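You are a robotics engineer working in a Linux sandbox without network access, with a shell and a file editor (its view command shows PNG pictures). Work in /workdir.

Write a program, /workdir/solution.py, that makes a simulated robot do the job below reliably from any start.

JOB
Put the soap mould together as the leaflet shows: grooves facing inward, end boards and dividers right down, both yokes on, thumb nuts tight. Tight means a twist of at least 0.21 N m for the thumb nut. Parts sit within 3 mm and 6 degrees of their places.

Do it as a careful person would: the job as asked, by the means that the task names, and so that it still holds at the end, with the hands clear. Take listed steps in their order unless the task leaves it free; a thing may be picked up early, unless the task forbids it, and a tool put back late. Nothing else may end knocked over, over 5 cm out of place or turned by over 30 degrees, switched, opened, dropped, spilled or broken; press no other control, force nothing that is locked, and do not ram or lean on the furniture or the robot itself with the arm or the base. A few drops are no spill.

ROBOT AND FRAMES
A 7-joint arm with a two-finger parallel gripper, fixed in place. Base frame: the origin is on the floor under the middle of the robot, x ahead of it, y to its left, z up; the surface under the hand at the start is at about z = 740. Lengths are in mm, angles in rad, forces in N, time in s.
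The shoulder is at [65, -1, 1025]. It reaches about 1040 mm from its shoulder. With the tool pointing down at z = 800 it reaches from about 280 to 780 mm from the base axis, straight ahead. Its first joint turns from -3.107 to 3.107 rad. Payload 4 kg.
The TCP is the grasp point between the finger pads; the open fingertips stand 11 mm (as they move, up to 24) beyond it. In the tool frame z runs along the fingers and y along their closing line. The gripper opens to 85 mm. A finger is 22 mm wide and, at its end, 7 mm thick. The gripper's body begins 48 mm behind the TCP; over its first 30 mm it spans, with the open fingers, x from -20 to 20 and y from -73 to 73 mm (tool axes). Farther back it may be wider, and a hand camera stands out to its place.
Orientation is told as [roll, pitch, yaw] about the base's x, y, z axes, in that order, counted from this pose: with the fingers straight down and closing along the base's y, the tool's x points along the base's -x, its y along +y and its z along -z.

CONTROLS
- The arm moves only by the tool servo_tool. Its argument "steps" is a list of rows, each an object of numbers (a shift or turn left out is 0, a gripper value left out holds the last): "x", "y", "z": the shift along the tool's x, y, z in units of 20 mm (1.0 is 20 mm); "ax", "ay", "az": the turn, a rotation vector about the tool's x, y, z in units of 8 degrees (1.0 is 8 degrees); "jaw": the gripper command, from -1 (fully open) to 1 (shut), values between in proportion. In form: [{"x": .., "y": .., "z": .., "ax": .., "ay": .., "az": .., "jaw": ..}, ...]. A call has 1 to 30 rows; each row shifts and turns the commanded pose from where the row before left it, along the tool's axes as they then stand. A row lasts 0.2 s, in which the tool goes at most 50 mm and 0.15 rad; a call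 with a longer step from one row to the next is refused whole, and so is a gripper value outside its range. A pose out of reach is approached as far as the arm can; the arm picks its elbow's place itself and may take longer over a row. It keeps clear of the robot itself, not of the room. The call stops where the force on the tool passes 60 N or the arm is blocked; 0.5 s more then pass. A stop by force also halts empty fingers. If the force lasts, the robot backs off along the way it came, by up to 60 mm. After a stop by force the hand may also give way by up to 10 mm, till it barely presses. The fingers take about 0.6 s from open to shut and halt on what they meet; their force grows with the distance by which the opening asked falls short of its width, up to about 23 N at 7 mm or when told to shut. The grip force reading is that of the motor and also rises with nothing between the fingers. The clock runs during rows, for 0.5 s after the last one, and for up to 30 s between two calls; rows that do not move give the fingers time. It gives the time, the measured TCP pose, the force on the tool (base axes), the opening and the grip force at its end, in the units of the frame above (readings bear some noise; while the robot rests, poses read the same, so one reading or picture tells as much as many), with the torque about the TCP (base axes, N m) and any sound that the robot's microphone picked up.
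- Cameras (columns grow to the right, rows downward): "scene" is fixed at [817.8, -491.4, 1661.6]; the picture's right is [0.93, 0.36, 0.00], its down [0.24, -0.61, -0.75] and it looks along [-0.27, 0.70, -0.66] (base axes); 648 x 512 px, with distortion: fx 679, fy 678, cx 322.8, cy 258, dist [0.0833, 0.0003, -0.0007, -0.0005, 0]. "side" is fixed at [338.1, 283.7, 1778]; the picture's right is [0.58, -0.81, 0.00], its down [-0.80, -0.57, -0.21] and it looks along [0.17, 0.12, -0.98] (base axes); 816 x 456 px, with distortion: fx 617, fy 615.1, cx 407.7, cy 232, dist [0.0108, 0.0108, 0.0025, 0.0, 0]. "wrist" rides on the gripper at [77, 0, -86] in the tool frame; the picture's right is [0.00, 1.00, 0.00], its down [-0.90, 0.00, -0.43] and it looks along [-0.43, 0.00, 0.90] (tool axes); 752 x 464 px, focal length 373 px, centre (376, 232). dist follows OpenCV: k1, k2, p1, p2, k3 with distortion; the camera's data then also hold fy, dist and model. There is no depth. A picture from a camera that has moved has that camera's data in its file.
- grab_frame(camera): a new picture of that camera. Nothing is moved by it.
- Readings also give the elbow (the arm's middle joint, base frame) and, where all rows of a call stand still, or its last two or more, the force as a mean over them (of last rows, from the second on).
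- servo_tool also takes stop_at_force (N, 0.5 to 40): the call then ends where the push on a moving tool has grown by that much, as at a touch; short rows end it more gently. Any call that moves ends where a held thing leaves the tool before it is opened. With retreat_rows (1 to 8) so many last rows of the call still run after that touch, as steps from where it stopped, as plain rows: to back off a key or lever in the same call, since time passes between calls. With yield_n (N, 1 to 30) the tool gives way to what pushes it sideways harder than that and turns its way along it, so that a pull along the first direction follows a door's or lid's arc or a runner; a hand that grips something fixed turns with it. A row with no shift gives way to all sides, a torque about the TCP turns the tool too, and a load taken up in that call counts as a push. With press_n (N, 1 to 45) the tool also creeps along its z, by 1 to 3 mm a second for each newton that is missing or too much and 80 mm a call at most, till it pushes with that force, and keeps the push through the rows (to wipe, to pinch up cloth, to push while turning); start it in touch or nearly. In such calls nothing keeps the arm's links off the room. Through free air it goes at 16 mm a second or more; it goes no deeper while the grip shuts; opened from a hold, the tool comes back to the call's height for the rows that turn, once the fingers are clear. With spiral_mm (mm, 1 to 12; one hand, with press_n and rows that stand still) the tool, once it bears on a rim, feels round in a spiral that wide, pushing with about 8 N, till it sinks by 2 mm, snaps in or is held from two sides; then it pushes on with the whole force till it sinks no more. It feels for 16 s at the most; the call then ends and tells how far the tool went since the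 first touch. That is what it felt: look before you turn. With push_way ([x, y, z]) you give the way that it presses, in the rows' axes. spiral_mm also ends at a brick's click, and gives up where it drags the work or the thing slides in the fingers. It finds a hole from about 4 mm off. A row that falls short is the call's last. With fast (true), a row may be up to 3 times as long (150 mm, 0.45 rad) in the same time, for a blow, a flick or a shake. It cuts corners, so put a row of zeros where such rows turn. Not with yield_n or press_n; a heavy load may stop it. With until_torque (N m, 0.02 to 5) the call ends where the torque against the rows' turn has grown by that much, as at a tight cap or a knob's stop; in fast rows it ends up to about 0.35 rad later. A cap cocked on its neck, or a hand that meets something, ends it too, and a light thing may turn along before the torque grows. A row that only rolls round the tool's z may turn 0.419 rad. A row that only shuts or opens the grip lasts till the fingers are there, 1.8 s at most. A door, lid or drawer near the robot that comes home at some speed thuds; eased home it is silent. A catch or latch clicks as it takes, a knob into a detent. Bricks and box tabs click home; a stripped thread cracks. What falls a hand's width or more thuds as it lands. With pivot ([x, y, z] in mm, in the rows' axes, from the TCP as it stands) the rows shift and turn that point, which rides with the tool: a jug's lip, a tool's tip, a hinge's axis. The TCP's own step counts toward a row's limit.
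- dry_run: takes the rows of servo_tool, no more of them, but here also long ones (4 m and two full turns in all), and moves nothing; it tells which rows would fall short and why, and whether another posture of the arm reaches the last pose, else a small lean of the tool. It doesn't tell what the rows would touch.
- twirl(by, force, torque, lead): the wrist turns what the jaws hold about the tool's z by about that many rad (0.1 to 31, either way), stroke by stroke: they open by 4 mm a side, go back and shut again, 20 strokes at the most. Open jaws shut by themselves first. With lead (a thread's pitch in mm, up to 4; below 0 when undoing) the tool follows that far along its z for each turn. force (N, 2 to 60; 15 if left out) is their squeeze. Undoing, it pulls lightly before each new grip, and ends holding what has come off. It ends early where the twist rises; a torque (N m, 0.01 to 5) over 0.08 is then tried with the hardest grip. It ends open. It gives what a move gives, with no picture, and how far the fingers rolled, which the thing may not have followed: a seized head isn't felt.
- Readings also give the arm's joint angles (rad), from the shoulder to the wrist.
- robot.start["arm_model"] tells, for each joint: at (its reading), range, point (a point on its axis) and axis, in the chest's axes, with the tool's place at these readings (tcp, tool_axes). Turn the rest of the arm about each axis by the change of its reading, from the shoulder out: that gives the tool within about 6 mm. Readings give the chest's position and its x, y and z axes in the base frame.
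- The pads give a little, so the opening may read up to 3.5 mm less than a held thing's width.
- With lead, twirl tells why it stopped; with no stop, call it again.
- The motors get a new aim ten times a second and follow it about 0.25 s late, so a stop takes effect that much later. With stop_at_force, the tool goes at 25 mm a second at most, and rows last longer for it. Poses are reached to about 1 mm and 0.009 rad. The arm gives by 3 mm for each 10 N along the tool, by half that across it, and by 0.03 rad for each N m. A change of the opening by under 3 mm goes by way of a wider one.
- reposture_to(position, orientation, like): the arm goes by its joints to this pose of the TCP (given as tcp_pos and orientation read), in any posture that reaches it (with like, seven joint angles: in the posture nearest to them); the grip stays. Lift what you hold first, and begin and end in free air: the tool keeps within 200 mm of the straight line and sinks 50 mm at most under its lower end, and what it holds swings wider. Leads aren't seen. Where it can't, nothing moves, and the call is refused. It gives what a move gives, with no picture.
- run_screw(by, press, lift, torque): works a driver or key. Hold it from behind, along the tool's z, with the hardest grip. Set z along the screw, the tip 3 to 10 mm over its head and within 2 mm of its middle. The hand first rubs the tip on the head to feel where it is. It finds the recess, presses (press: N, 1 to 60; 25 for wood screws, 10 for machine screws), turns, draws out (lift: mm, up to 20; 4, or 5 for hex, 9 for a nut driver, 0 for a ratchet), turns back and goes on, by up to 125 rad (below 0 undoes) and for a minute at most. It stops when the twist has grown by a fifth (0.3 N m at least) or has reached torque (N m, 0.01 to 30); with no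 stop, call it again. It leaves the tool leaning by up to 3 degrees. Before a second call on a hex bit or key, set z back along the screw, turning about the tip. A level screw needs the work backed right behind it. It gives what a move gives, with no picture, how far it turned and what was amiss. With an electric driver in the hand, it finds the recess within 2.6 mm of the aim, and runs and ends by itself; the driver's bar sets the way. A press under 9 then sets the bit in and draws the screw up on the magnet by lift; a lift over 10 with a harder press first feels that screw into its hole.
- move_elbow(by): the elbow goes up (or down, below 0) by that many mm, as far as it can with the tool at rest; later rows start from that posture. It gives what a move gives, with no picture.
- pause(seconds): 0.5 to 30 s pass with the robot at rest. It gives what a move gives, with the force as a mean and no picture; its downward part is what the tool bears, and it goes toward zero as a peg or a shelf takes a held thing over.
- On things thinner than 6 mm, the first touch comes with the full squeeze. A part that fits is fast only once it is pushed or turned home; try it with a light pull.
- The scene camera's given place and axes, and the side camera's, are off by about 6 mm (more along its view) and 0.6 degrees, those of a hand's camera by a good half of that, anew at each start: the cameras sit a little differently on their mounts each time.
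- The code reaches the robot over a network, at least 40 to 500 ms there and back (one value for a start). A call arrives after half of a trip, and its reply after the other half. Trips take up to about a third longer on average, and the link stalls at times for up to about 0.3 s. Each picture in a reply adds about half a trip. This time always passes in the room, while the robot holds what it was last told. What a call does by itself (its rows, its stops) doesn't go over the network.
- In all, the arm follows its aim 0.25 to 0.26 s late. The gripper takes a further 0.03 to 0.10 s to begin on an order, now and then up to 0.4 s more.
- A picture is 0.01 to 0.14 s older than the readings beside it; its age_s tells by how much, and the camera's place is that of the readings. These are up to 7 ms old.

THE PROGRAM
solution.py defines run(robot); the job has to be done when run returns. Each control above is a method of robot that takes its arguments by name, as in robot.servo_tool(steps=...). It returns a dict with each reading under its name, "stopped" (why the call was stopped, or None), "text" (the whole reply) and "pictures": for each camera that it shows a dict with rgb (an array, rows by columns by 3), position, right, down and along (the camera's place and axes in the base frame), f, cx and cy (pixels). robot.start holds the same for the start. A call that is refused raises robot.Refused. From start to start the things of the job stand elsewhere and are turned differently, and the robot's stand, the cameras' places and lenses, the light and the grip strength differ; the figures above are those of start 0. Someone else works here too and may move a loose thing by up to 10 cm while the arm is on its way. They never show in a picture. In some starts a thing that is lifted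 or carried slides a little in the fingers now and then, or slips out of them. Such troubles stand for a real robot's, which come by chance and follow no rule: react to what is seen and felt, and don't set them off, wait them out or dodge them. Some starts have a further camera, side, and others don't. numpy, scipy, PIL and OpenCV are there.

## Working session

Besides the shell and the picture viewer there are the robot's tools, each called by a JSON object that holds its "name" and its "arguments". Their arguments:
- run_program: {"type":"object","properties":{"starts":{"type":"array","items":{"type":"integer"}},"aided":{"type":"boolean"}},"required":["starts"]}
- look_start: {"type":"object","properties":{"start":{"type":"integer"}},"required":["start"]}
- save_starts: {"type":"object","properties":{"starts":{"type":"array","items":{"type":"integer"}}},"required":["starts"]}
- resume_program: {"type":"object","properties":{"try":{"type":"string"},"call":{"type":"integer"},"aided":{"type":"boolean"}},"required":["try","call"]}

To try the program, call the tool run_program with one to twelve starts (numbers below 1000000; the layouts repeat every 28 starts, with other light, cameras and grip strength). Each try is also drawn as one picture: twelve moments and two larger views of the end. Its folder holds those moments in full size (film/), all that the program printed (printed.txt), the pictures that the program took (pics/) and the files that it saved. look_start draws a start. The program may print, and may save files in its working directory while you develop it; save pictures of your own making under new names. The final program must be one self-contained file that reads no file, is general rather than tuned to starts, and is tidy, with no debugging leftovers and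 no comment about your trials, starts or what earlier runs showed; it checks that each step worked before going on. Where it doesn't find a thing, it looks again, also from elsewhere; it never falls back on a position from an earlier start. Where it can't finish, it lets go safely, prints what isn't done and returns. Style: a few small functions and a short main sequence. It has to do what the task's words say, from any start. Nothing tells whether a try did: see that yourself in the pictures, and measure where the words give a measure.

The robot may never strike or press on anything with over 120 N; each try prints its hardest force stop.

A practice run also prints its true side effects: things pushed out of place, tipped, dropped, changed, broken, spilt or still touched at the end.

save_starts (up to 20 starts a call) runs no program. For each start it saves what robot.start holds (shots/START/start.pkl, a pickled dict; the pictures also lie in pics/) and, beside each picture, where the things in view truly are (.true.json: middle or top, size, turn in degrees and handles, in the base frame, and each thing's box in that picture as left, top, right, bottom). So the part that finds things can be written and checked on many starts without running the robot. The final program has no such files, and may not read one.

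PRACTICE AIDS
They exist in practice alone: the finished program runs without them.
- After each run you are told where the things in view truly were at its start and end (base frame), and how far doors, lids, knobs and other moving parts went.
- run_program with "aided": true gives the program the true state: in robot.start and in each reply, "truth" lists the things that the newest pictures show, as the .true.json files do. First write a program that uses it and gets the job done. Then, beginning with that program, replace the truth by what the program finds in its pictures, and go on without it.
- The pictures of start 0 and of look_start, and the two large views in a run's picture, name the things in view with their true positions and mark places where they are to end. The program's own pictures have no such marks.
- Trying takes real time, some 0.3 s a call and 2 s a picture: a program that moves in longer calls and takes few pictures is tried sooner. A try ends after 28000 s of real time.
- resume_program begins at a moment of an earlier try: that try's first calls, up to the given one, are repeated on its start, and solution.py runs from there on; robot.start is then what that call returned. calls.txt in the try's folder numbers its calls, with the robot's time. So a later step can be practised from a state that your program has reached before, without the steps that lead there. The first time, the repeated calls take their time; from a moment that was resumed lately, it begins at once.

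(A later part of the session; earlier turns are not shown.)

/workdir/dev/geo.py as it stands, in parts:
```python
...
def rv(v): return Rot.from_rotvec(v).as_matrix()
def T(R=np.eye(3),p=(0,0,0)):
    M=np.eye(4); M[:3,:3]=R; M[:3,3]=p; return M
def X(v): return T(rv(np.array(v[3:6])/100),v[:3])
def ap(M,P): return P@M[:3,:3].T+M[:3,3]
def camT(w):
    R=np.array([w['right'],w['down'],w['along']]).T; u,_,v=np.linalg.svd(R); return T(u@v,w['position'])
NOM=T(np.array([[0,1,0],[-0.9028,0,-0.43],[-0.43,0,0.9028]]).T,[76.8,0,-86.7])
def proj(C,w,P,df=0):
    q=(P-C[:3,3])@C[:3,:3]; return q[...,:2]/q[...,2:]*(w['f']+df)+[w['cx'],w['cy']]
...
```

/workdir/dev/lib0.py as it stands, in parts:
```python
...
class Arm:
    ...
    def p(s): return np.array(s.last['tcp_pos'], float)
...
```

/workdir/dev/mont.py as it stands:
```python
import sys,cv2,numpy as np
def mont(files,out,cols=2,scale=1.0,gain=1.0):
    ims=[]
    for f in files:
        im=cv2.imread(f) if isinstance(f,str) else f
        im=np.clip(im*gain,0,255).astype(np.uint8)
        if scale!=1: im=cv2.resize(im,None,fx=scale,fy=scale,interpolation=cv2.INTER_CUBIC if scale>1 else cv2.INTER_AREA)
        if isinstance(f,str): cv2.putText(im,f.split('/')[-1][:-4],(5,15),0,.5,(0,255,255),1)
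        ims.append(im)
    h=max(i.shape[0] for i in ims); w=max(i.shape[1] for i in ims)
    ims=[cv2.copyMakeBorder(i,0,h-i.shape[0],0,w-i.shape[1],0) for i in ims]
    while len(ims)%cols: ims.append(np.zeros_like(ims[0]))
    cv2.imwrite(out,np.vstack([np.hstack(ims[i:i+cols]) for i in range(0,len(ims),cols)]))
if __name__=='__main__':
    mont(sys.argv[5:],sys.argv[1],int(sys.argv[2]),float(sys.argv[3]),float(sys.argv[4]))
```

{"name": "run_program", "arguments": {"starts": [25], "aided": true}}

```text
start 25: the program ran to its end; ended at 89 s after 98 calls; force stops 0; side effects: none; picture: runs/005_start25/film.png
truly, at the start (base frame, mm): grooved side middle [639.0, -228.0, 771.0], turned -129.0 degrees; end board middle [269.0, -584.0, 771.0], turned -137.0 degrees; divider middle [196.0, -652.0, 771.0], turned -137.0 degrees; clamp yoke middle [645.0, -99.0, 756.0], turned -48.0 degrees; grooved side middle [682.0, -262.0, 771.0], turned 51.0 degrees; end board middle [307.0, -624.0, 771.0], turned -137.0 degrees; divider middle [234.0, -692.0, 771.0], turned -137.0 degrees; clamp yoke middle [433.0, -211.0, 748.0], turned -148.0 degrees; thumb nut middle [175.0, -522.0, 753.0], turned 51.0 degrees; thumb nut middle [115.0, -602.0, 759.0], turned -152.0 degrees; mould base middle [411.0, -428.0, 791.0], turned -135.0 degrees; dividers board middle [233.0, -618.0, 746.0], turned -137.0 degrees
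truly, at the end (base frame, mm): grooved side middle [639.0, -228.0, 771.0], turned -129.0 degrees; end board middle [269.0, -584.0, 771.0], turned -137.0 degrees; divider middle [196.0, -652.0, 771.0], turned -137.0 degrees; clamp yoke middle [645.0, -99.0, 756.0], turned -48.0 degrees; grooved side middle [682.0, -262.0, 771.0], turned 51.0 degrees; end board middle [307.0, -624.0, 771.0], turned -137.0 degrees; divider middle [234.0, -692.0, 771.0], turned -137.0 degrees; clamp yoke middle [433.0, -211.0, 748.0], turned -148.0 degrees; thumb nut middle [175.0, -522.0, 753.0], turned 51.0 degrees; thumb nut middle [115.0, -602.0, 759.0], turned -152.0 degrees; mould base middle [411.0, -428.0, 791.0], turned -135.0 degrees; dividers board middle [233.0, -618.0, 746.0], turned -137.0 degrees; mould leaflet middle [608.0, -669.0, 873.0], turned -130.0 degrees; sides board middle [639.0, -228.0, 746.0], turned -129.0 degrees
0. ] [ 2.  -0.   8.8] [-1.248, 0.817, -0.717, 1.302, 0.534, 1.216, 1.283] [-1.0, -0.8, -0.6] 50.7
pause [0.5 0.2 0. ] [ 2.  -0.   8.8] [-1.248, 0.817, -0.717, 1.302, 0.534, 1.216, 1.283] [0.0, 0.5, 0.2] 52.8
pause [0.5 0.2 0. ] [ 2.  -0.   8.8] [-1.248, 0.817, -0.717, 1.302, 0.534, 1.216, 1.283] [0.0, 0.2, 1.1] 54.5
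pause [0.5 0.2 0. ] [ 2.  -0.   8.8] [-1.248, 0.817, -0.717, 1.302, 0.534, 1.216, 1.283] [0.1, -0.3, 0.0] 56.5
backforth [ 1.1 -2.2  0.2] [-3.   2.  -0.2] [-1.25, 0.808, -0.712, 1.319, 0.529, 1.201, 1.292] [-1.3, 0.3, 0.8] 58.4
backforth [ 2.8 -0.5 -0.8] [-2.  -4.   3.8] [-1.246, 0.815, -0.726, 1.309, 0.545, 1.215, 1.274] [0.1, 0.7, -0.2] 60.5
backforth [ 3.5 -1.5 -0.2] [-2.  -2.   1.8] [-1.244, 0.81, -0.717, 1.314, 0.538, 1.21, 1.278] [-0.5, 0.2, 0.0] 62.5
backforth [ 2.7  1.  -1.4] [-2.  -2.   1.8] [-1.239, 0.812, -0.709, 1.302, 0.531, 1.215, 1.288] [-0.6, 0.1, 0.0] 64.5
backforth [ 1.8 -0.2 -1.1] [ 0.  -4.   1.8] [-1.248, 0.815, -0.726, 1.306, 0.545, 1.218, 1.278] [-0.7, 0.2, -0.7] 66.5
backforth [ 1.6  0.8 -2. ] [-2.  -3.   1.8] [-1.243, 0.813, -0.717, 1.302, 0.538, 1.218, 1.285] [0.1, 0.7, -0.3] 68.6
updown [ 0.1 -0.3  0.2] [-0.  -3.   1.8] [-1.244, 0.813, -0.71, 1.307, 0.534, 1.211, 1.288] [-1.0, -0.2, -0.1] 71.1
updown [ 0.8 -0.9  0.9] [-0.  -3.   1.8] [-1.241, 0.81, -0.703, 1.309, 0.529, 1.208, 1.29] [-0.8, -1.4, 0.2] 73.6
updown [ 1.3 -0.7  1. ] [-0.  -3.   1.8] [-1.248, 0.817, -0.723, 1.309, 0.545, 1.213, 1.278] [0.0, 0.9, 0.2] 76.1
updown [ 0.9 -0.8  0.1] [-0.  -3.   1.8] [-1.246, 0.815, -0.717, 1.307, 0.539, 1.215, 1.283] [-0.3, -0.3, -0.4] 78.6
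updown f [ 1.  -0.4  0.4] [ 1.  -3.   1.8] [-1.243, 0.813, -0.71, 1.307, 0.534, 1.213, 1.286] [-0.1, 0.4, -0.4] 81.1
updown f [-0.7  0.6  0.8] [ 2.  -3.   1.8] [-1.243, 0.813, -0.703, 1.304, 0.531, 1.213, 1.293] [-0.7, 1.0, 0.7] 83.7
updown f [ 1.1 -0.4  0.3] [ 2.  -4.   1.8] [-1.246, 0.817, -0.721, 1.307, 0.543, 1.215, 1.281] [0.1, 0.5, -0.4] 86.2
updown f [-0.2 -0.5  0.3] [ 2.  -4.   1.8] [-1.246, 0.815, -0.716, 1.307, 0.538, 1.213, 1.286] [-0.4, -0.1, -0.2] 88.8
time: 88.8
tcp_pos: [410.5, -427.8, 899.7]
orientation: [-0.002, -0.004, -2.358]
force: [-0.4, -0.1, -0.2]
wrist_torque: [0.02, -0.01, 0.02]
gripper_width: 85.1
grip_force: 0.0
joint angles: [-1.246, 0.815, -0.716, 1.307, 0.538, 1.213, 1.286]
elbow: [151.8, -289.3, 1317.2]
joints allow a turn about the tool's z of: [5.411, -2.094]
chest position: [-0.1, -0.0, 1024.8]
chest axes: [[1.0, 0.0, 0.0], [0.0, 1.0, 0.0], [0.0, 0.0, 1.0]]
```

```bash
cd /workdir; head -33 runs/005_start25/printed.txt | cut -c1-100; cat > dev/g4.py <<'E'
from geo import *
np.set_printoptions(suppress=True,linewidth=150)
R=pickle.load(open('/workdir/runs/005_start25/recs.pkl','rb'))
cal=pickle.load(open('/workdir/tmp/cal25.pkl','rb'))
g=lambda r: cv2.cvtColor(r['pic']['rgb'],cv2.COLOR_RGB2GRAY)
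M0=T(rv([0,0,np.radians(-135)]),[411,-428,740]);M=M0@X([cal[0],cal[1],0,cal[3],cal[4],cal[5]])
P=ap(M,np.array([[125,65,30],[125,-65,30],[107,43.7,30],[107,-43.7,30],[107,28.3,30],[107,-28.3,30.]]))
pc=lambda r: proj(camT(r['pic'])@X(cal[6:12]),r['pic'],P)
pt=lambda r: proj(T(r['R'],r['p'])@NOM@X(cal[6:12]),r['pic'],P)
u0=pc(R[0]).astype(np.float32); E=[]
for r in R[1:]:
    u,st,_=cv2.calcOpticalFlowPyrLK(g(R[0]),g(r),u0[:,None],None,winSize=(15,15),maxLevel=1)
    d=u[:,0]-u0; E.append(np.r_[(d-(pc(r)-pc(R[0]))).mean(0),(d-(pt(r)-pt(R[0]))).mean(0),d.mean(0)])
print(np.round(E,2)[::2]); print(np.std(E,0))
E
cd dev; python3 g4.py
```

```text
start [-0.4 -0.1  0.5] [ 2.  -0.  -1.2] [-1.251, 0.819, -0.723, 1.304, 0.539, 1.216, 1.29] [-0.7, 0.
y [-0.7  1.1  0.2] [ 0.   0.  -1.2] [-1.25, 0.82, -0.721, 1.299, 0.539, 1.218, 1.292] [-0.1, -0.4, -
y [ 0.6  1.6 -0.6] [ 2.  -0.  -1.2] [-1.248, 0.82, -0.721, 1.297, 0.539, 1.22, 1.292] [0.6, -0.3, 0.
y [0.4 1.3 0.1] [ 2.  -0.  -1.2] [-1.248, 0.82, -0.721, 1.299, 0.539, 1.218, 1.29] [0.5, -0.6, 0.4] 
y [0.4 1.3 0. ] [ 0.   0.  -1.2] [-1.248, 0.82, -0.721, 1.299, 0.539, 1.218, 1.29] [0.7, 0.3, -0.7] 
y [-0.3  2.3  1.1] [ 2.  -0.  -1.2] [-1.246, 0.824, -0.719, 1.295, 0.541, 1.218, 1.292] [0.3, -0.2, 
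y [0.1 2.5 0. ] [ 0.   0.  -1.2] [-1.248, 0.822, -0.721, 1.293, 0.539, 1.22, 1.292] [-0.5, -1.3, 0.2
y [-0.   2.4  0.1] [ 0.   0.  -1.2] [-1.248, 0.822, -0.721, 1.293, 0.539, 1.22, 1.292] [-0.2, -0.1, 
y [-0.   2.4  0.1] [ 0.   0.  -1.2] [-1.246, 0.822, -0.721, 1.293, 0.539, 1.22, 1.292] [-0.1, 0.3, 0
y [0.8 2.8 0. ] [ 0.   0.  -1.2] [-1.244, 0.822, -0.719, 1.293, 0.539, 1.222, 1.29] [-0.7, 0.7, 0.3]
y [0.8 2.8 0.1] [ 0.   0.  -1.2] [-1.244, 0.822, -0.719, 1.293, 0.539, 1.222, 1.292] [0.5, -0.2, -0.
y [-0.2  2.3  0.3] [ 2.  -0.  -1.2] [-1.246, 0.822, -0.721, 1.293, 0.539, 1.22, 1.292] [-0.7, -0.1, 
y [0.5 1.5 0. ] [ 0.   0.  -1.2] [-1.248, 0.82, -0.721, 1.299, 0.539, 1.218, 1.292] [0.2, 0.8, 0.6] 
y [0.4 1.6 0. ] [ 0.   0.  -1.2] [-1.248, 0.82, -0.721, 1.297, 0.539, 1.218, 1.292] [-0.5, 0.2, 1.0]
y [1.8 1.  0.1] [ 2.  -0.  -1.2] [-1.246, 0.819, -0.721, 1.3, 0.538, 1.218, 1.288] [0.1, -0.1, -0.9]
y [0.9 0.6 0.1] [ 2.  -0.  -1.2] [-1.248, 0.819, -0.721, 1.302, 0.538, 1.216, 1.29] [0.6, -0.2, 0.2]
y [ 1.4 -0.4  0.3] [ 2.  -0.  -1.2] [-1.248, 0.817, -0.721, 1.306, 0.538, 1.215, 1.288] [0.5, 1.1, -
az [ 0.4  0.7 -0.3] [ 0.   0.  -1.2] [-1.248, 0.819, -0.721, 1.3, 0.538, 1.218, 1.29] [0.6, 0.2, 0.7
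az [0.6 0.6 0. ] [ 2.  -0.   7.8] [-1.246, 0.817, -0.717, 1.302, 0.536, 1.216, 1.283] [0.3, 0.2, -0.
az [0.6 0.6 0. ] [ 2.  -0.   7.8] [-1.246, 0.817, -0.717, 1.302, 0.536, 1.216, 1.283] [0.0, 0.7, -0.
az [-0.2  0.2  1.1] [ 2.  -0.   7.8] [-1.25, 0.819, -0.717, 1.304, 0.536, 1.213, 1.283] [-1.3, -0.3,
az [-0.1  0.4  1.1] [ 2.  -0.   7.8] [-1.25, 0.819, -0.717, 1.304, 0.536, 1.213, 1.283] [0.2, 0.2, 0
az [ 0.   0.3 -0.3] [ 0.   0.  17.8] [-1.248, 0.815, -0.716, 1.302, 0.534, 1.215, 1.276] [0.5, 0.6, 
az [-0.1  0.2 -0.2] [ 1.  -0.  15.8] [-1.248, 0.817, -0.716, 1.302, 0.534, 1.215, 1.276] [-0.2, -0.2
az [-0.1  0.2 -0.2] [ 1.  -0.  15.8] [-1.248, 0.817, -0.716, 1.302, 0.534, 1.215, 1.276] [-0.1, -0.2
az [-0.2  0.1  0.8] [ 1.  -0.  15.8] [-1.248, 0.817, -0.716, 1.304, 0.534, 1.213, 1.276] [0.4, 0.5, 
az [-0.1  0.1  0.7] [ 1.  -0.  15.8] [-1.248, 0.817, -0.716, 1.304, 0.534, 1.213, 1.276] [-0.1, 0.7,
az [-0.1  0.1  0.7] [ 1.  -0.  15.8] [-1.248, 0.817, -0.716, 1.304, 0.534, 1.213, 1.276] [0.0, -0.8,
az [0.4 0.7 0.8] [0.  0.  8.8] [-1.246, 0.817, -0.716, 1.304, 0.536, 1.213, 1.281] [0.3, -0.1, 0.1] 
az [ 0.8 -0.6  1.2] [ 2.  -0.   8.8] [-1.248, 0.815, -0.717, 1.309, 0.536, 1.211, 1.281] [0.4, -0.2,
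az [ 0.6 -0.5  0. ] [0.  0.  8.8] [-1.248, 0.815, -0.717, 1.307, 0.534, 1.213, 1.283] [-0.9, 0.0, 0.
az [0.5 0.4 0. ] [ 2.  -0.   8.8] [-1.248, 0.817, -0.717, 1.302, 0.534, 1.216, 1.283] [-0.6, -0.7, -
az [0.4 0.3 0. ] [ 2.  -0.   8.8] [-1.248, 0.817, -0.717, 1.302, 0.534, 1.216, 1.283] [-1.0, -0.8, -
[[-0.97 -2.14 -0.23 -1.69 -2.24 -2.34]
 [-0.   -0.92  0.02 -0.8  -1.91 -0.43]
 [ 0.1  -1.2  -0.07 -0.54 -3.25  0.1 ]
 [-0.08 -0.97  0.5  -0.91 -3.25 -0.91]
 [ 0.13 -1.1   0.55 -0.68 -3.77  0.12]
 [ 0.24 -1.02 -0.01 -0.95 -3.29 -0.99]
 [-0.27 -0.42  0.38 -0.49 -2.21 -0.14]
 [ 0.29 -0.95  0.23 -1.24 -0.74 -0.28]
 [ 0.08 -1.27  0.34 -0.43 -1.11 -0.38]
 [-0.07 -1.21  0.14 -0.72  0.6  -0.15]
 [ 0.19 -0.92  0.23 -1.07  1.08 -0.19]
 [-0.32 -0.8   0.3  -0.68  2.41 -1.06]
 [-0.2  -1.35  0.28 -0.44  2.59 -0.01]
 [-0.24 -1.44  0.27 -0.61  2.48 -0.2 ]
 [-0.03 -1.16  0.01 -1.28  2.38  0.57]
 [ 0.05 -0.85  0.03 -0.84  1.02 -0.43]]
[0.23920208 0.37940742 0.20112652 0.37014545 2.23052434 0.62505887]
```

```bash
cd /workdir; mkdir -p src; cat > src/a_geometry.py <<'E'
"""Put the soap mould together: sides, end boards, dividers, yokes, thumb nuts.

Parts are found by fitting edge models to the hand camera's pictures and set in by feel.
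Lengths are in mm, angles in rad, forces in N. A pose is a 4 x 4 matrix in the base frame.
"""
import itertools

import cv2
import numpy as np
from numpy.linalg import inv, norm
from scipy.spatial.transform import Rotation

UP = np.array([0.0, 0.0, 1.0])
BENCH = 740.0                    # height of the bench top
RACK = BENCH + 12                # height of the boards that hold the wooden parts
SLOT_Y, SLOT_DEPTH = 36.0, 8.0   # the mould's frame lies in the middle of the base's top face
END_X, DIVIDER_X, STUD_X = 64.1, 21.5, 90.0
STUD_TOP = 72.0
WALL = 55.0                      # height of sides, end boards and dividers
PITCH = 1.25                     # of the studs' thread


class Trouble(Exception):
    """A step did not work."""


# ---------------------------------------------------------------- poses

def pose(at=(0, 0, 0), turn=(0, 0, 0)):
    T = np.eye(4)
    T[:3, :3], T[:3, 3] = cv2.Rodrigues(np.array(turn, float))[0], at
    return T


def shift(x=0.0, y=0.0, z=0.0):
    return pose((x, y, z))


def spin(x=0.0, y=0.0, z=0.0):
    return pose(turn=(x, y, z))


def placed(T, at):
    """The attitude of T at another point."""
    return shift(*(np.asarray(at) - T[:3, 3])) @ T


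def apply(T, points):
    return np.asarray(points, float) @ T[:3, :3].T + T[:3, 3]


def turn_of(T):
    return Rotation.from_matrix(T[:3, :3]).as_rotvec()


def heading(v):
    return np.arctan2(v[1], v[0])


def tilt_of(T):
    return np.arccos(np.clip(T[2, 2], -1, 1))


def wrap(angle):
    return (angle + np.pi) % (2 * np.pi) - np.pi


def unit(v):
    return v / np.maximum(norm(v, axis=-1, keepdims=True), 1e-9)


E
cat > src/b_shapes.py <<'E'
# ---------------------------------------------------------------- models of the parts

def loop(corners):
    return list(zip(corners, corners[1:] + corners[:1]))


def oblong(x0, x1, y0, y1, z):
    return loop([(x0, y0, z), (x1, y0, z), (x1, y1, z), (x0, y1, z)])


def ring(radius, z, sides=16, x=0.0):
    angles = np.arange(sides) * 2 * np.pi / sides
    return loop([(x + radius * np.cos(a), radius * np.sin(a), z) for a in angles])


def cage(lower, upper):
    """Two outlines and the edges between their corners."""
    return lower + upper + [(a[0], b[0]) for a, b in zip(lower, upper)]


def prism(outline, top):
    """The convex solid over an outline, as half-spaces (normals, offsets)."""
    a, b = np.array(outline, float).transpose(1, 0, 2)
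    normals = unit(np.cross(b - a, UP))
    return np.vstack([normals, UP, -UP]), np.r_[(normals * a).sum(1), top, -a[0, 2]]


def block(x0, x1, y0, y1, z0, z1):
    return prism(oblong(x0, x1, y0, y1, z0), z1)


def dots(lines, step):
    """Points along the lines, and the lines' directions at them."""
    points, ways = [], []
    for a, b in np.array(lines, float):
        count = max(1, round(norm(b - a) / step))
        points += [a + (b - a) * (i + 0.5) / count for i in range(count)]
        ways += [unit(b - a)] * count
    return np.array(points), np.array(ways)


class Shape:
    """A part's edges and convex solids. Its frame lies in the middle of its top face."""

    def __init__(self, name, size, lines, solids, step):
        self.name, self.size, self.solids = name, np.array(size, float), solids
        self.points, self.ways = dots(lines, step)
        self.middle = np.array([0, 0, -self.size[2] / 2])


def plate(name, length, width, height, step):
    x, y = length / 2, width / 2
    lines = cage(oblong(-x, x, -y, y, -height), oblong(-x, x, -y, y, 0))
    return Shape(name, (length, width, height), lines, [block(-x, x, -y, y, -height, 0)], step)


def mould_base():
    lines, solids = oblong(-125, 125, -65, 65, 0) + [], [block(-125, 125, -65, 65, -30, 0)]
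    for sign in (-1, 1):
        lines += ring(3, STUD_TOP, 12, sign * STUD_X)
        solids.append(prism(ring(4, 0, 8, sign * STUD_X), STUD_TOP))
    return Shape("mould base", (250, 130, 30), lines, solids, 3)


def grooved_side():
    """The grooves face +y."""
    lines = cage(oblong(-105, 105, -6, 2, -WALL), oblong(-105, 105, -6, 2, 0))
    solids = [block(-105, 105, -6, 2, -WALL, 0)]
    cuts = [-105, -END_X - 4.4, -END_X + 4.4, -DIVIDER_X - 2.4, -DIVIDER_X + 2.4]
    cuts += [-x for x in cuts[::-1]]
    for a, b in zip(cuts[::2], cuts[1::2]):
        lines += oblong(a + 1.5, b - 1.5, 2, 6, 0)[1:] + [((a, 6, -WALL), (b, 6, -WALL))]
        lines += [((x, 6, -WALL), (x, 6, -4)) for x in (a, b)]
        solids += [block(a, b, 2, 6, -WALL, -3), block(a + 1.5, b - 1.5, 2, 6, -WALL, 0)]
    return Shape("grooved side", (210, 12, WALL), lines, solids, 2.5)


def clamp_yoke():
    lines = cage(oblong(-52, 52, -11, 11, -10), oblong(-52, 52, -11, 11, 0)) + ring(5, 0) + ring(5, -10)
    solids = [block(-52, 52, -11, 11, -10, 0)]
    for a, b in ((-52, -43), (43, 52)):
        feet = oblong(a, b, -11, 11, -17)
        lines += feet + [(p, (*p[:2], -10)) for p, _ in feet]
        solids.append(block(a, b, -11, 11, -17, -10))
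    return Shape("clamp yoke", (104, 22, 17), lines, solids, 2)


def thumb_nut():
    lines = cage(ring(15, -11, 10), ring(15, 0, 10)) + ring(4.5, 0) + ring(8, -15) + ring(4.5, -15)
    solids = [prism(ring(15, -11, 10), 0), prism(ring(8, -15), -11)]
    return Shape("thumb nut", (30, 28.5, 15), lines, solids, 1.5)


BASE, SIDE, YOKE, NUT = mould_base(), grooved_side(), clamp_yoke(), thumb_nut()
END, DIVIDER = plate("end board", 67, 8, WALL, 1.5), plate("divider", 67, 4, WALL, 1.5)


def reach_of_tips(opening):
    """How far the fingertips stand beyond the TCP; they swing on links of 57 mm."""
    return np.sqrt(57.15 ** 2 - (opening / 2 - 5.4) ** 2) - 32.5


def finger_solids(opening):
    tip, y = reach_of_tips(opening), opening / 2
    boxes = [(12, y, y + 9, tip - 40, tip + 1), (20, y + 3, y + 36, -70, tip - 34)]
    return [block(-x, x, *sorted((s * a, s * b)), z0, z1) for x, a, b, z0, z1 in boxes for s in (-1, 1)]


def hidden(points, eye, solids):
    """Which points the solids hide from the eye."""
    out = np.zeros(len(points), bool)
    for normals, offsets in solids:
        room, rate = offsets - 0.15 - points @ normals.T, (eye - points) @ normals.T
        t = room / np.where(np.abs(rate) < 1e-9, 1e-9, rate)
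        out |= np.where(rate < 0, t, 0).max(1) < np.where(rate >= 0, t, 1).min(1)
    return out


E
cat > src/c_vision.py <<'E'
# ---------------------------------------------------------------- pictures

EYE = shift(76.8, 0, -86.7) @ spin(y=-0.4445) @ spin(z=np.pi / 2)    # the hand camera in the tool frame


class View:
    """A picture with its camera. `mount` corrects the camera's given pose."""

    def __init__(self, picture, mount=np.eye(4), opening=None):
        axes = np.array([picture["right"], picture["down"], picture["along"]]).T
        self.given = pose(picture["position"], Rotation.from_matrix(axes).as_rotvec())
        self.camera, self.tool = self.given @ mount, self.given @ inv(EYE)
        self.focus = np.array([picture["f"], picture.get("fy", picture["f"])])
        self.centre = np.array([picture["cx"], picture["cy"]])
        self.bulge = picture.get("dist", [0.0])[0]
        self.fingers = [] if opening is None else finger_solids(opening)
        self.rgb = cv2.GaussianBlur(np.float32(picture["rgb"]), (0, 0), 0.7)
        self.slopes = [cv2.Sobel(self.rgb, cv2.CV_32F, *d, scale=1 / 8) for d in ((1, 0), (0, 1))]
        self.grain = max(0.6, np.percentile(norm(self.slopes[0], axis=2), 50))

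    def pixels(self, points):
        q = apply(inv(self.camera), points)
        xy = q[..., :2] / np.maximum(q[..., 2:], 1.0)
        return xy * (1 + self.bulge * (xy ** 2).sum(-1, keepdims=True)) * self.focus + self.centre

    def shows(self, points, things=(), margin=4):
        """Which points lie in the picture, clear of the fingers and of the things (shape, pose)."""
        uv = self.pixels(points)
        free = ((uv > margin) & (uv < np.array(self.rgb.shape[1::-1]) - margin)).all(1)
        for solids, T in [(self.fingers, self.tool)] + [(s.solids, T) for s, T in things]:
            free &= ~hidden(apply(inv(T), points), apply(inv(T), self.camera[:3, 3]), solids)
        return free

    def from_above(self, centre, radius, step):
        """The picture laid on the level plane through centre (columns: x, rows: y), and where it is valid."""
        ticks = np.arange(-radius, radius, step)
        grid = centre + np.stack([*np.meshgrid(ticks, ticks), np.zeros((len(ticks),) * 2)], -1)
        coarse = grid[::4, ::4]
        valid = np.float32(self.shows(coarse.reshape(-1, 3))).reshape(coarse.shape[:2])
        valid = cv2.erode(cv2.resize(valid, grid.shape[:2]), np.ones((5, 5)))
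        return sample(self.rgb, self.pixels(grid)), valid, grid


def sample(image, uv):
    return cv2.remap(image, np.float32(uv), None, cv2.INTER_LINEAR, borderMode=cv2.BORDER_REPLICATE)


def edge_strength(gx, gy, normal, grain):
    """From 0 to 1, how clearly the colour changes along the normal, and the bare slope."""
    nx, ny = normal[..., :1], normal[..., 1:]
    across, along = norm(gx * nx + gy * ny, axis=-1), norm(gx * ny - gy * nx, axis=-1)
    clear = np.maximum(across - along, 0) ** 2
    return clear / (clear + (3 * grain) ** 2), across


def match_edges(view, points, ways, reach):
    """For each model point: the edge's normal in the picture, the px to the likeliest edge, its strength."""
    uv = view.pixels(points)
    along = unit(view.pixels(points + 0.1 * ways) - uv)
    normal = along[:, ::-1] * [-1, 1]
    offsets = np.arange(-2 * reach - 1, 2 * reach + 1.1, 0.5)
    spots = uv[:, None] + offsets[:, None] * normal[:, None]
    gx, gy = (sum(sample(g, spots + k * along[:, None]) for k in (-1, 1)) / 2 for g in view.slopes)
    strength, slope = edge_strength(gx, gy, normal[:, None], view.grain)
    a, b, c = slope[:, :-2], slope[:, 1:-1], slope[:, 2:]
    where = offsets[1:-1] + 0.25 * np.clip((a - c) / np.minimum(a - 2 * b + c, -1e-6), -1, 1)
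    strength = strength[:, 1:-1] * (b >= a) * (b > c)
    best = np.arange(len(uv)), np.argmax(strength * b ** 0.3 * np.exp(-0.5 * (where / reach) ** 2), 1)
    return normal, where[best], strength[best]


def visible_edges(shape, T, view, others, floor):
    points = apply(T, shape.points)
    keep = view.shows(points, [(shape, T), *others]) & (points[:, 2] > floor)
    keep &= norm(np.cross(shape.ways @ T[:3, :3].T, unit(points - view.camera[:3, 3])), axis=1) > 0.2
    return shape.points[keep], shape.ways[keep]


def fit(shape, T, views, slack, reaches=(4, 2.5, 1.5, 1), others=(), floor=0.0, calibrate=False):
    """Refine the pose T until the shape's edges lie on those in the views.

    slack is how far (3 shifts, 3 turns, in the part's frame) the truth may lie from T. With calibrate the
    camera's mount is refined too. Gives the pose and the share of the visible edges that were found."""
    prior = np.diag(1 / np.r_[slack, [4, 4, 4, 0.01, 0.01, 0.01] if calibrate else [1e-6] * 6] ** 2)
    total, found = np.zeros(12), np.zeros(1)
    for reach in np.repeat(reaches, 2):
        lhs, rhs, found = prior.copy(), -prior @ total, []
        for view in views:
            points, ways = visible_edges(shape, T, view, others, floor)
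            if len(points) < 5:
                continue
            normal, gap, strength = match_edges(view, apply(T, points), ways @ T[:3, :3].T, reach)
            to_camera = inv(view.camera) @ T
            q = apply(to_camera, points)
            g = np.c_[normal, -(normal * q[:, :2]).sum(1) / q[:, 2]] * view.focus[0] / q[:, 2:]
            h = g @ to_camera[:3, :3]
            rows = np.c_[h, np.cross(points, h), -g, -np.cross(q, g)]
            weight = strength / (1 + (1.5 * gap / reach) ** 2) ** 2 / reach ** 2
            lhs, rhs = lhs + rows.T * weight @ rows, rhs + rows.T @ (weight * gap)
            found.append(strength * np.exp(-0.5 * (gap / max(1.0, 0.6 * reach)) ** 2))
        if not found:
            return T, 0.0
        step = np.linalg.solve(lhs, rhs)
        total, T = total + step, T @ pose(step[:3], step[3:6])
        for view in views if calibrate else ():
            view.camera = view.camera @ pose(step[6:9], step[9:])
    found = np.concatenate(found)
    return T, found.sum() / (len(found) + 15)


def outline_search(view, centre, radius, lines, yaws, count, step=1.0):
    """The likeliest level poses, at centre's height, of a flat outline in one view."""
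    image, valid, grid = view.from_above(centre, radius, step)
    image = cv2.GaussianBlur(image, (0, 0), 0.6)
    gx, gy = (cv2.Sobel(image, cv2.CV_32F, *d, scale=1 / 8) for d in ((1, 0), (0, 1)))
    points, ways = dots(lines, 3.5 * step)
    pad, size, maps = int(norm(points, axis=1).max() / step) + 2, len(grid), []
    for angle in np.arange(16) * np.pi / 16:
        strength = edge_strength(gx, gy, np.float32([-np.sin(angle), np.cos(angle)]), view.grain)[0]
        strength = cv2.GaussianBlur(strength, (0, 0), 0.8) * valid + 0.2 * (1 - valid)
        maps.append(np.pad(strength, pad, constant_values=0.2))
    hits = []
    for yaw in yaws:
        cells = np.round(apply(spin(z=yaw), points)[:, :2] / step).astype(int) + pad
        kinds = np.round((heading(ways.T) + yaw) * 16 / np.pi).astype(int) % 16
        votes = np.zeros((size, size), np.float32)
        for (x, y), kind in zip(cells, kinds):
            votes += maps[kind][y:y + size, x:x + size]
        peaks = np.argwhere(votes >= np.maximum(cv2.dilate(votes, np.ones((7, 7))), 0.3 * len(points)))
        peaks = peaks[np.argsort(-votes[tuple(peaks.T)])[:count]]
        hits += [(votes[i, j], grid[i, j], yaw) for i, j in peaks]
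    poses = []
    for _, at, yaw in sorted(hits, key=lambda hit: -hit[0]):
        if all(norm(at - T[:3, 3]) > 6 * step or abs(np.sin(yaw - heading(T[:, 0]))) > 0.2 for T in poses):
            poses.append(pose(at, (0, 0, yaw)))
            if len(poses) == count:
                break
    return poses


def colour_of(view, points):
    """The median hue (degrees, 0 is red) and saturation at the points."""
    rgb = np.median(sample(view.rgb, view.pixels(points)[None]), 1, keepdims=True)
    hue, saturation, _ = cv2.cvtColor(np.float32(rgb / 255), cv2.COLOR_RGB2HSV)[0, 0]
    return (hue + 180) % 360 - 180, saturation


E
cat > dev/dbg.py <<'E'
import sys, pickle, glob, time, os
import numpy as np, cv2
np.set_printoptions(suppress=True, linewidth=170, precision=2)
def load(upto='z'):
    src=''.join(open(f).read() for f in sorted(glob.glob('/workdir/src/*.py')) if os.path.basename(f)[0]<=upto)
    g={}; exec(compile(src,'all.py','exec'),g); open('/workdir/tmp/all.py','w').write(src); return g
globals().update({k:v for k,v in load().items() if not k.startswith('__')})
def draw(view, things, scale=2, others=(), floor=0., crop=None, gain=1.3):
    im=np.clip(view.rgb[...,::-1]*gain,0,255).astype(np.uint8)
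    im=cv2.resize(im,None,fx=scale,fy=scale,interpolation=cv2.INTER_CUBIC)
    alluv=[]
    for s,T in things:
        P,_=visible_edges(s,T,view,others,floor)
        if not len(P): continue
        uv=(view.pixels(apply(T,P))+.5)*scale-.5; alluv.append(uv)
        for u in uv: cv2.circle(im,(int(round(u[0]*8)),int(round(u[1]*8))),8,(255,255,0),-1,cv2.LINE_AA,3)
    if crop and alluv:
        c=np.vstack(alluv); c=(c.min(0)+c.max(0))/2
        im=cv2.getRectSubPix(im,crop,(float(round(c[0])),float(round(c[1]))))
    return im
def show(T): return f"{T[:3,3].round(1)} yaw {np.degrees(heading(T[:,0])):.1f} z {T[:3,2].round(3)}"
from mont import mont
E
cat > dev/t1.py <<'E'
from dbg import *
R=pickle.load(open('/workdir/runs/004_start25/recs.pkl','rb'))
V=[View(r['pic'],opening=85) for r in R]
t=time.time()
c=outline_search(V[3],np.array([400,-420,770.]),200,oblong(-125,125,-65,65,0),np.radians(np.arange(0,180,2)),3,2.)
print(time.time()-t,[show(T) for T in c])
for sel in ([1,3,5],[1,3,5,13,14],range(15)):
    V=[View(r['pic'],opening=85) for r in R]; t=time.time()
    T,s=fit(BASE,c[0],[V[i] for i in sel],[10,10,1,1e-4,1e-4,.05],(12,8,5,3,2,1,1),calibrate=True)
    m=inv(V[1].given)@V[1].camera
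    print(time.time()-t,show(T),s,m[:3,3],turn_of(m)*100)
V=[View(r['pic'],m,opening=85) for r in R]
t=time.time()
c=outline_search(V[17],np.array([650,-250,799.]),130,oblong(-105,105,-6,6,0),np.radians(np.arange(0,180,1)),5)
print(time.time()-t)
for T in c:
  for f in (0,np.pi):
    T2,s=fit(SIDE,T@spin(z=f),V[16:18],[3,3,1,.03,.005,.02],floor=753); print(show(T),show(T2),s)
for sh in (END,DIVIDER):
  c=outline_search(V[33],np.array([250,-650,799.]),130,oblong(-33.5,33.5,-sh.size[1]/2,sh.size[1]/2,0),np.radians(np.arange(0,180,2)),6)
  for T in c:
    T2,s=fit(sh,T,V[32:34],[3,3,1,.03,.005,.02],floor=753); print(show(T),show(T2),s)
E
cd dev; python3 t1.py
```

```text
0.26463794708251953 ['[ 394. -438.  770.] yaw 46.0 z [0. 0. 1.]', '[ 406. -452.  770.] yaw 44.0 z [0. 0. 1.]', '[ 404. -426.  770.] yaw 46.0 z [0. 0. 1.]']
0.15999770164489746 [ 399.6 -438.7  770.3] yaw 44.9 z [-0.  0.  1.] 0.6123123006245679 [-2.83 -4.17  3.2 ] [0.06 0.38 0.33]
0.26532888412475586 [ 397.6 -440.6  769.3] yaw 44.9 z [0. 0. 1.] 0.6143294105109488 [-2.52 -4.55  4.07] [0.08 0.24 0.3 ]
0.7536256313323975 [ 397.1 -441.4  769.7] yaw 45.0 z [-0.  0.  1.] 0.611706732326924 [-2.61 -5.06  4.21] [-0.18  0.27  0.14]
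0.6338815689086914
[ 683. -263.  799.] yaw 51.0 z [0. 0. 1.] [ 682.7 -262.2  798.1] yaw 50.9 z [-0.01  0.    1.  ] 0.83230743888245
[ 683. -263.  799.] yaw 51.0 z [0. 0. 1.] [ 682.6 -261.9  796.8] yaw -129.1 z [-0.01  0.01  1.  ] 0.4320490731468706
[ 641. -228.  799.] yaw 51.0 z [0. 0. 1.] [ 639.7 -227.4  797.8] yaw 50.8 z [-0.01  0.01  1.  ] 0.5790622155507144
[ 641. -228.  799.] yaw 51.0 z [0. 0. 1.] [ 639.9 -227.5  798. ] yaw -129.2 z [-0. -0.  1.] 0.8600623725431233
[ 632. -239.  799.] yaw 51.0 z [0. 0. 1.] [ 629.9 -239.3  797.5] yaw 50.9 z [-0.02  0.01  1.  ] 0.4470500390620944
[ 632. -239.  799.] yaw 51.0 z [0. 0. 1.] [ 631.  -238.7  798.1] yaw -129.0 z [-0.01  0.01  1.  ] 0.43788182046946617
[ 694. -269.  799.] yaw 51.0 z [0. 0. 1.] [ 693.9 -268.3  799.6] yaw 51.0 z [ 0.03 -0.02  1.  ] 0.3834347799481483
[ 694. -269.  799.] yaw 51.0 z [0. 0. 1.] [ 692.5 -269.1  797.8] yaw -129.0 z [ 0.03 -0.02  1.  ] 0.41866708238663464
[ 699. -243.  799.] yaw 51.0 z [0. 0. 1.] [ 698.8 -241.9  797.1] yaw 51.0 z [-0.02  0.02  1.  ] 0.5966145007565203
[ 699. -243.  799.] yaw 51.0 z [0. 0. 1.] [ 698.3 -242.6  796.9] yaw -129.1 z [-0.03  0.02  1.  ] 0.34677258754482393
[ 270. -584.  799.] yaw 44.0 z [0. 0. 1.] [ 269.5 -583.2  797.9] yaw 43.3 z [-0.  0.  1.] 0.856510659265855
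[ 308. -646.  799.] yaw 42.0 z [0. 0. 1.] [ 307.4 -646.4  798.7] yaw 42.9 z [ 0.01 -0.01  1.  ] 0.1855816617567685
[ 307. -625.  799.] yaw 44.0 z [0. 0. 1.] [ 307.3 -623.7  797.7] yaw 43.1 z [ 0.   -0.01  1.  ] 0.7959171539456618
[ 303. -650.  799.] yaw 42.0 z [0. 0. 1.] [ 303.  -650.   798.8] yaw 42.0 z [ 0.02 -0.02  1.  ] 0.1657424213338157
[ 312. -641.  799.] yaw 46.0 z [0. 0. 1.] [ 311.4 -641.   798.9] yaw 45.6 z [ 0. -0.  1.] 0.1833944273247591
[ 240. -695.  799.] yaw 42.0 z [0. 0. 1.] [ 239.1 -695.6  797.7] yaw 43.1 z [-0.01  0.01  1.  ] 0.3595400719795161
[ 310. -557.  799.] yaw 134.0 z [0. 0. 1.] [ 309.7 -556.1  798.5] yaw 134.7 z [-0.01 -0.01  1.  ] 0.3506996591481784
[ 284. -711.  799.] yaw 42.0 z [0. 0. 1.] [ 283.3 -711.7  799.2] yaw 43.2 z [ 0.01 -0.01  1.  ] 0.23434735096844286
[ 279. -716.  799.] yaw 42.0 z [0. 0. 1.] [ 279.  -715.8  799.2] yaw 43.2 z [ 0.01 -0.01  1.  ] 0.25609511132251045
[ 290. -705.  799.] yaw 44.0 z [0. 0. 1.] [ 290.5 -704.9  799.2] yaw 43.2 z [ 0.01 -0.01  1.  ] 0.2656688990090866
[ 298. -698.  799.] yaw 44.0 z [0. 0. 1.] [ 297.5 -698.3  799.2] yaw 43.2 z [ 0.01 -0.01  1.  ] 0.267223665501918
[ 320. -567.  799.] yaw 136.0 z [0. 0. 1.] [ 320.1 -566.5  798.6] yaw 135.3 z [-0.   -0.01  1.  ] 0.4197653886334104
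```

```bash
cd /workdir; cat > src/d_arm.py <<'E'
# ---------------------------------------------------------------- the arm

SHOULDER = np.array([60.0, 0.0, 1025.0])
WRIST, STRETCH = 309.5, 722.0    # from the wrist to the TCP; from the shoulder to the wrist at most
DOWN = spin(y=np.pi)             # the tool's attitude at orientation [0, 0, 0]
CLEAR = BENCH + 112              # everything on the bench is lower than this


def hand_pose(at, side, lean=0.0):
    """Fingers down at a point, the camera toward the heading `side`, the wrist leaning away from it."""
    return pose(at, (0, 0, side + np.pi)) @ DOWN @ spin(y=lean)


def bearing(at):
    return heading(np.asarray(at)[:2] - SHOULDER[:2])


def overreach(T):
    """By how many mm the pose is too far for the arm (below 0: within reach)."""
    arm = T[:3, 3] - WRIST * T[:3, 2] - SHOULDER
    return max(norm(arm) - STRETCH, 300 * (np.arccos(unit(arm) @ T[:3, 2]) + forearm_drop(arm) - 1.98))


def forearm_drop(arm):
    """The angle between the forearm and the line from the shoulder to the wrist, below 0 with the elbow up."""
    return -np.arccos(np.clip((arm @ arm + 314.4 ** 2 - 420.8 ** 2) / (2 * 314.4 * norm(arm)), -1, 1))


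def within_reach(T):
    """T, drawn toward the robot as far as need be."""
    for _ in range(100):
        if overreach(T) > 0:
            T = shift(*(3 * unit((SHOULDER - T[:3, 3]) * [1, 1, 0]))) @ T
    return T


def swing_and_roll(T):
    """The tool's lean from straight down, and its camera's heading counted from straight away from the robot."""
    axis = np.cross(-UP, T[:3, 2])
    swing = unit(axis) * np.arctan2(norm(axis), -T[2, 2])
    return swing, wrap(heading((spin(*-swing) @ T)[:, 0]) - bearing(T[:3, 3]))


def path_rows(start, goal, stride):
    """Rows along a straight line, eased at both ends. The camera never swings past the last joint's stop."""
    (swing0, roll0), (swing1, roll1) = swing_and_roll(start), swing_and_roll(goal)
    way, side = goal[:3, 3] - start[:3, 3], bearing(start[:3, 3]) + roll0
    roll = wrap(bearing(goal[:3, 3]) - bearing(start[:3, 3])) + roll1 - roll0
    count = int(max(norm(way) / stride, (abs(roll) + norm(swing1 - swing0)) / min(0.14, stride / 100))) + 1
    shares = np.r_[0.3, 0.7, np.ones(count - 1), 0.7, 0.3] if count > 1 else np.ones(1)
    rows, last = [], start
    for s in np.cumsum(shares) / shares.sum():
        T = pose(start[:3, 3] + s * way, swing0 + s * (swing1 - swing0)) @ hand_pose((0, 0, 0), side + s * roll)
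        step, last = inv(last) @ T, T
        values = np.r_[step[:3, 3] / 20, turn_of(step) / np.radians(8)]
        rows.append(dict(zip(("x", "y", "z", "ax", "ay", "az"), map(float, values))))
    return rows


class Arm:
    """The robot, with its last reading, its commanded pose and its camera's mount."""

    def __init__(self, robot):
        self.robot, self.mount = robot, np.eye(4)
        self.take(robot.start, halted=True)

    def take(self, reading, halted=False):
        self.reading, self.force = reading, np.array(reading["force"])
        self.opening = reading["gripper_width"]
        self.tool = pose(reading["tcp_pos"], Rotation.from_euler("xyz", reading["orientation"]).as_rotvec()) @ DOWN
        if halted or reading["stopped"]:
            self.aim = self.tool

    def move(self, goal, stride=45.0, rest=0, **options):
        """Go straight to the goal. Tells whether the arm went the whole way."""
        rows = path_rows(self.aim, goal, stride) + [{"x": 0.0}] * rest
        self.aim = goal
        for first in range(0, len(rows), 30):
            self.take(self.robot.servo_tool(steps=rows[first:first + 30], **options))
            if self.reading["stopped"]:
                return False
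        return True

    def grip(self, opening):
        """Set the opening; 0 shuts with all the force."""
        self.take(self.robot.servo_tool(steps=[{"jaw": float(np.clip(1 - opening / 42.5, -1, 1))}]))

    def travel(self, goal, height):
        """Go to the goal by way of a TCP height at which the way is free."""
        start = self.aim
        if norm((goal - start)[:2, 3]) > 15 or norm(turn_of(inv(start) @ goal)) > 0.2:
            for T in (start, goal):
                if T[2, 3] < height - 5:
                    self.move(within_reach(shift(z=height - T[2, 3]) @ T))
        if not self.move(goal, rest=1):
            raise Trouble("the arm was stopped on its way: %s" % self.reading["stopped"])

    def view(self):
        picture = self.robot.grab_frame(camera="wrist")["pictures"]["wrist"]
        return View(picture, self.mount, self.opening)

    def look(self, target, distance, side, lean=0.0):
        """Take a picture of the target from that far, with the camera toward the heading `side`."""
        side = bearing(target) + np.clip(wrap(side - bearing(target)), -2.5, 2.5)
        T = hand_pose((0, 0, 0), side, lean)
        T = shift(*(target - apply(T @ EYE, distance * unit(np.array([0, -0.1, 1]))))) @ T
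        self.travel(within_reach(T), CLEAR + 30)
        return self.view()


E
cat > dev/rec.py <<'E'


# ================= development only
import pickle, traceback
np.set_printoptions(suppress=True, linewidth=170, precision=2)
class Rec:
    def __init__(s, robot): s._r=robot; s.start=robot.start; s.Refused=robot.Refused; s.log=[('start',{},robot.start)]
    def __getattr__(s, name):
        def call(*a, **k):
            r=getattr(s._r,name)(*a,**k); s.log.append((name,k,r)); return r
        return call
    def save(s): pickle.dump(s.log,open('log.pkl','wb'))
def truth(r,name): return [t for t in r.get('truth',[]) if t['name']==name]
def show(T): return f"{T[:3,3].round(1)} yaw {np.degrees(heading(T[:,0])):.1f} z {T[:3,2].round(3)}"
def brief(r): return ' '.join(f"{k[:5]}={r.get(k)}" for k in ('time','tcp_pos','force','wrist_torque','gripper_width','grip_force','stopped'))
def wrapped(body):
    def run(robot):
        rec=Rec(robot)
        try: body(rec)
        except Exception: traceback.print_exc(file=__import__('sys').stdout)
        finally: rec.save()
    return run
E
cat > dev/ex4.py <<'E'
@wrapped
def run(robot):
    a=Arm(robot)
    eb=truth(robot.start,'end board')+truth(robot.start,'divider'); yaw=np.radians(round(eb[0]['yaw']/45)*45)
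    S=np.mean([t['centre'] for t in truth(robot.start,'grooved side')],0); D=np.mean([t['centre'] for t in eb],0)
    B=pose((S+D)/2*[1,1,0]+[0,0,770],(0,0,yaw))@shift(12,-35,0); out=yaw+np.pi/2
    def L(*x):
        v=a.look(*x); print(a.reading['joint angles'],a.reading['elbow'],(a.tool-a.aim)[:3,3],a.reading['time'])
    L(B[:3,3],330,out,0.3)
    L(B[:3,3],240,out-1.57,0.)
    L(B[:3,3],240,out,0.)
    L(B[:3,3],240,out+1.57,0.)
    L(apply(B,[-290,-30,0]),330,out,0.35)
    L(apply(B,[-290,-30,0]),300,out+1.0,0.1)
    L(S+[0,0,25],190,out+1.57,0.3)
    L(S+[0,0,25],190,out,0.)
    L(apply(B,[265,-30,0]),330,out,0.35)
    L(apply(B,[265,-30,0]),280,out-1.0,0.1)
    L(D+[0,0,25],190,out-1.57,0.3)
    L(D+[0,0,25],190,out,0.)
E
cat > dev/build.sh <<'E'
#!/bin/bash
cd /workdir; cat src/*.py dev/rec.py dev/$1.py > solution.py; python3 -c "import ast;ast.parse(open('solution.py').read())"
E
chmod +x dev/build.sh; dev/build.sh ex4
```

```text
(no output)
```

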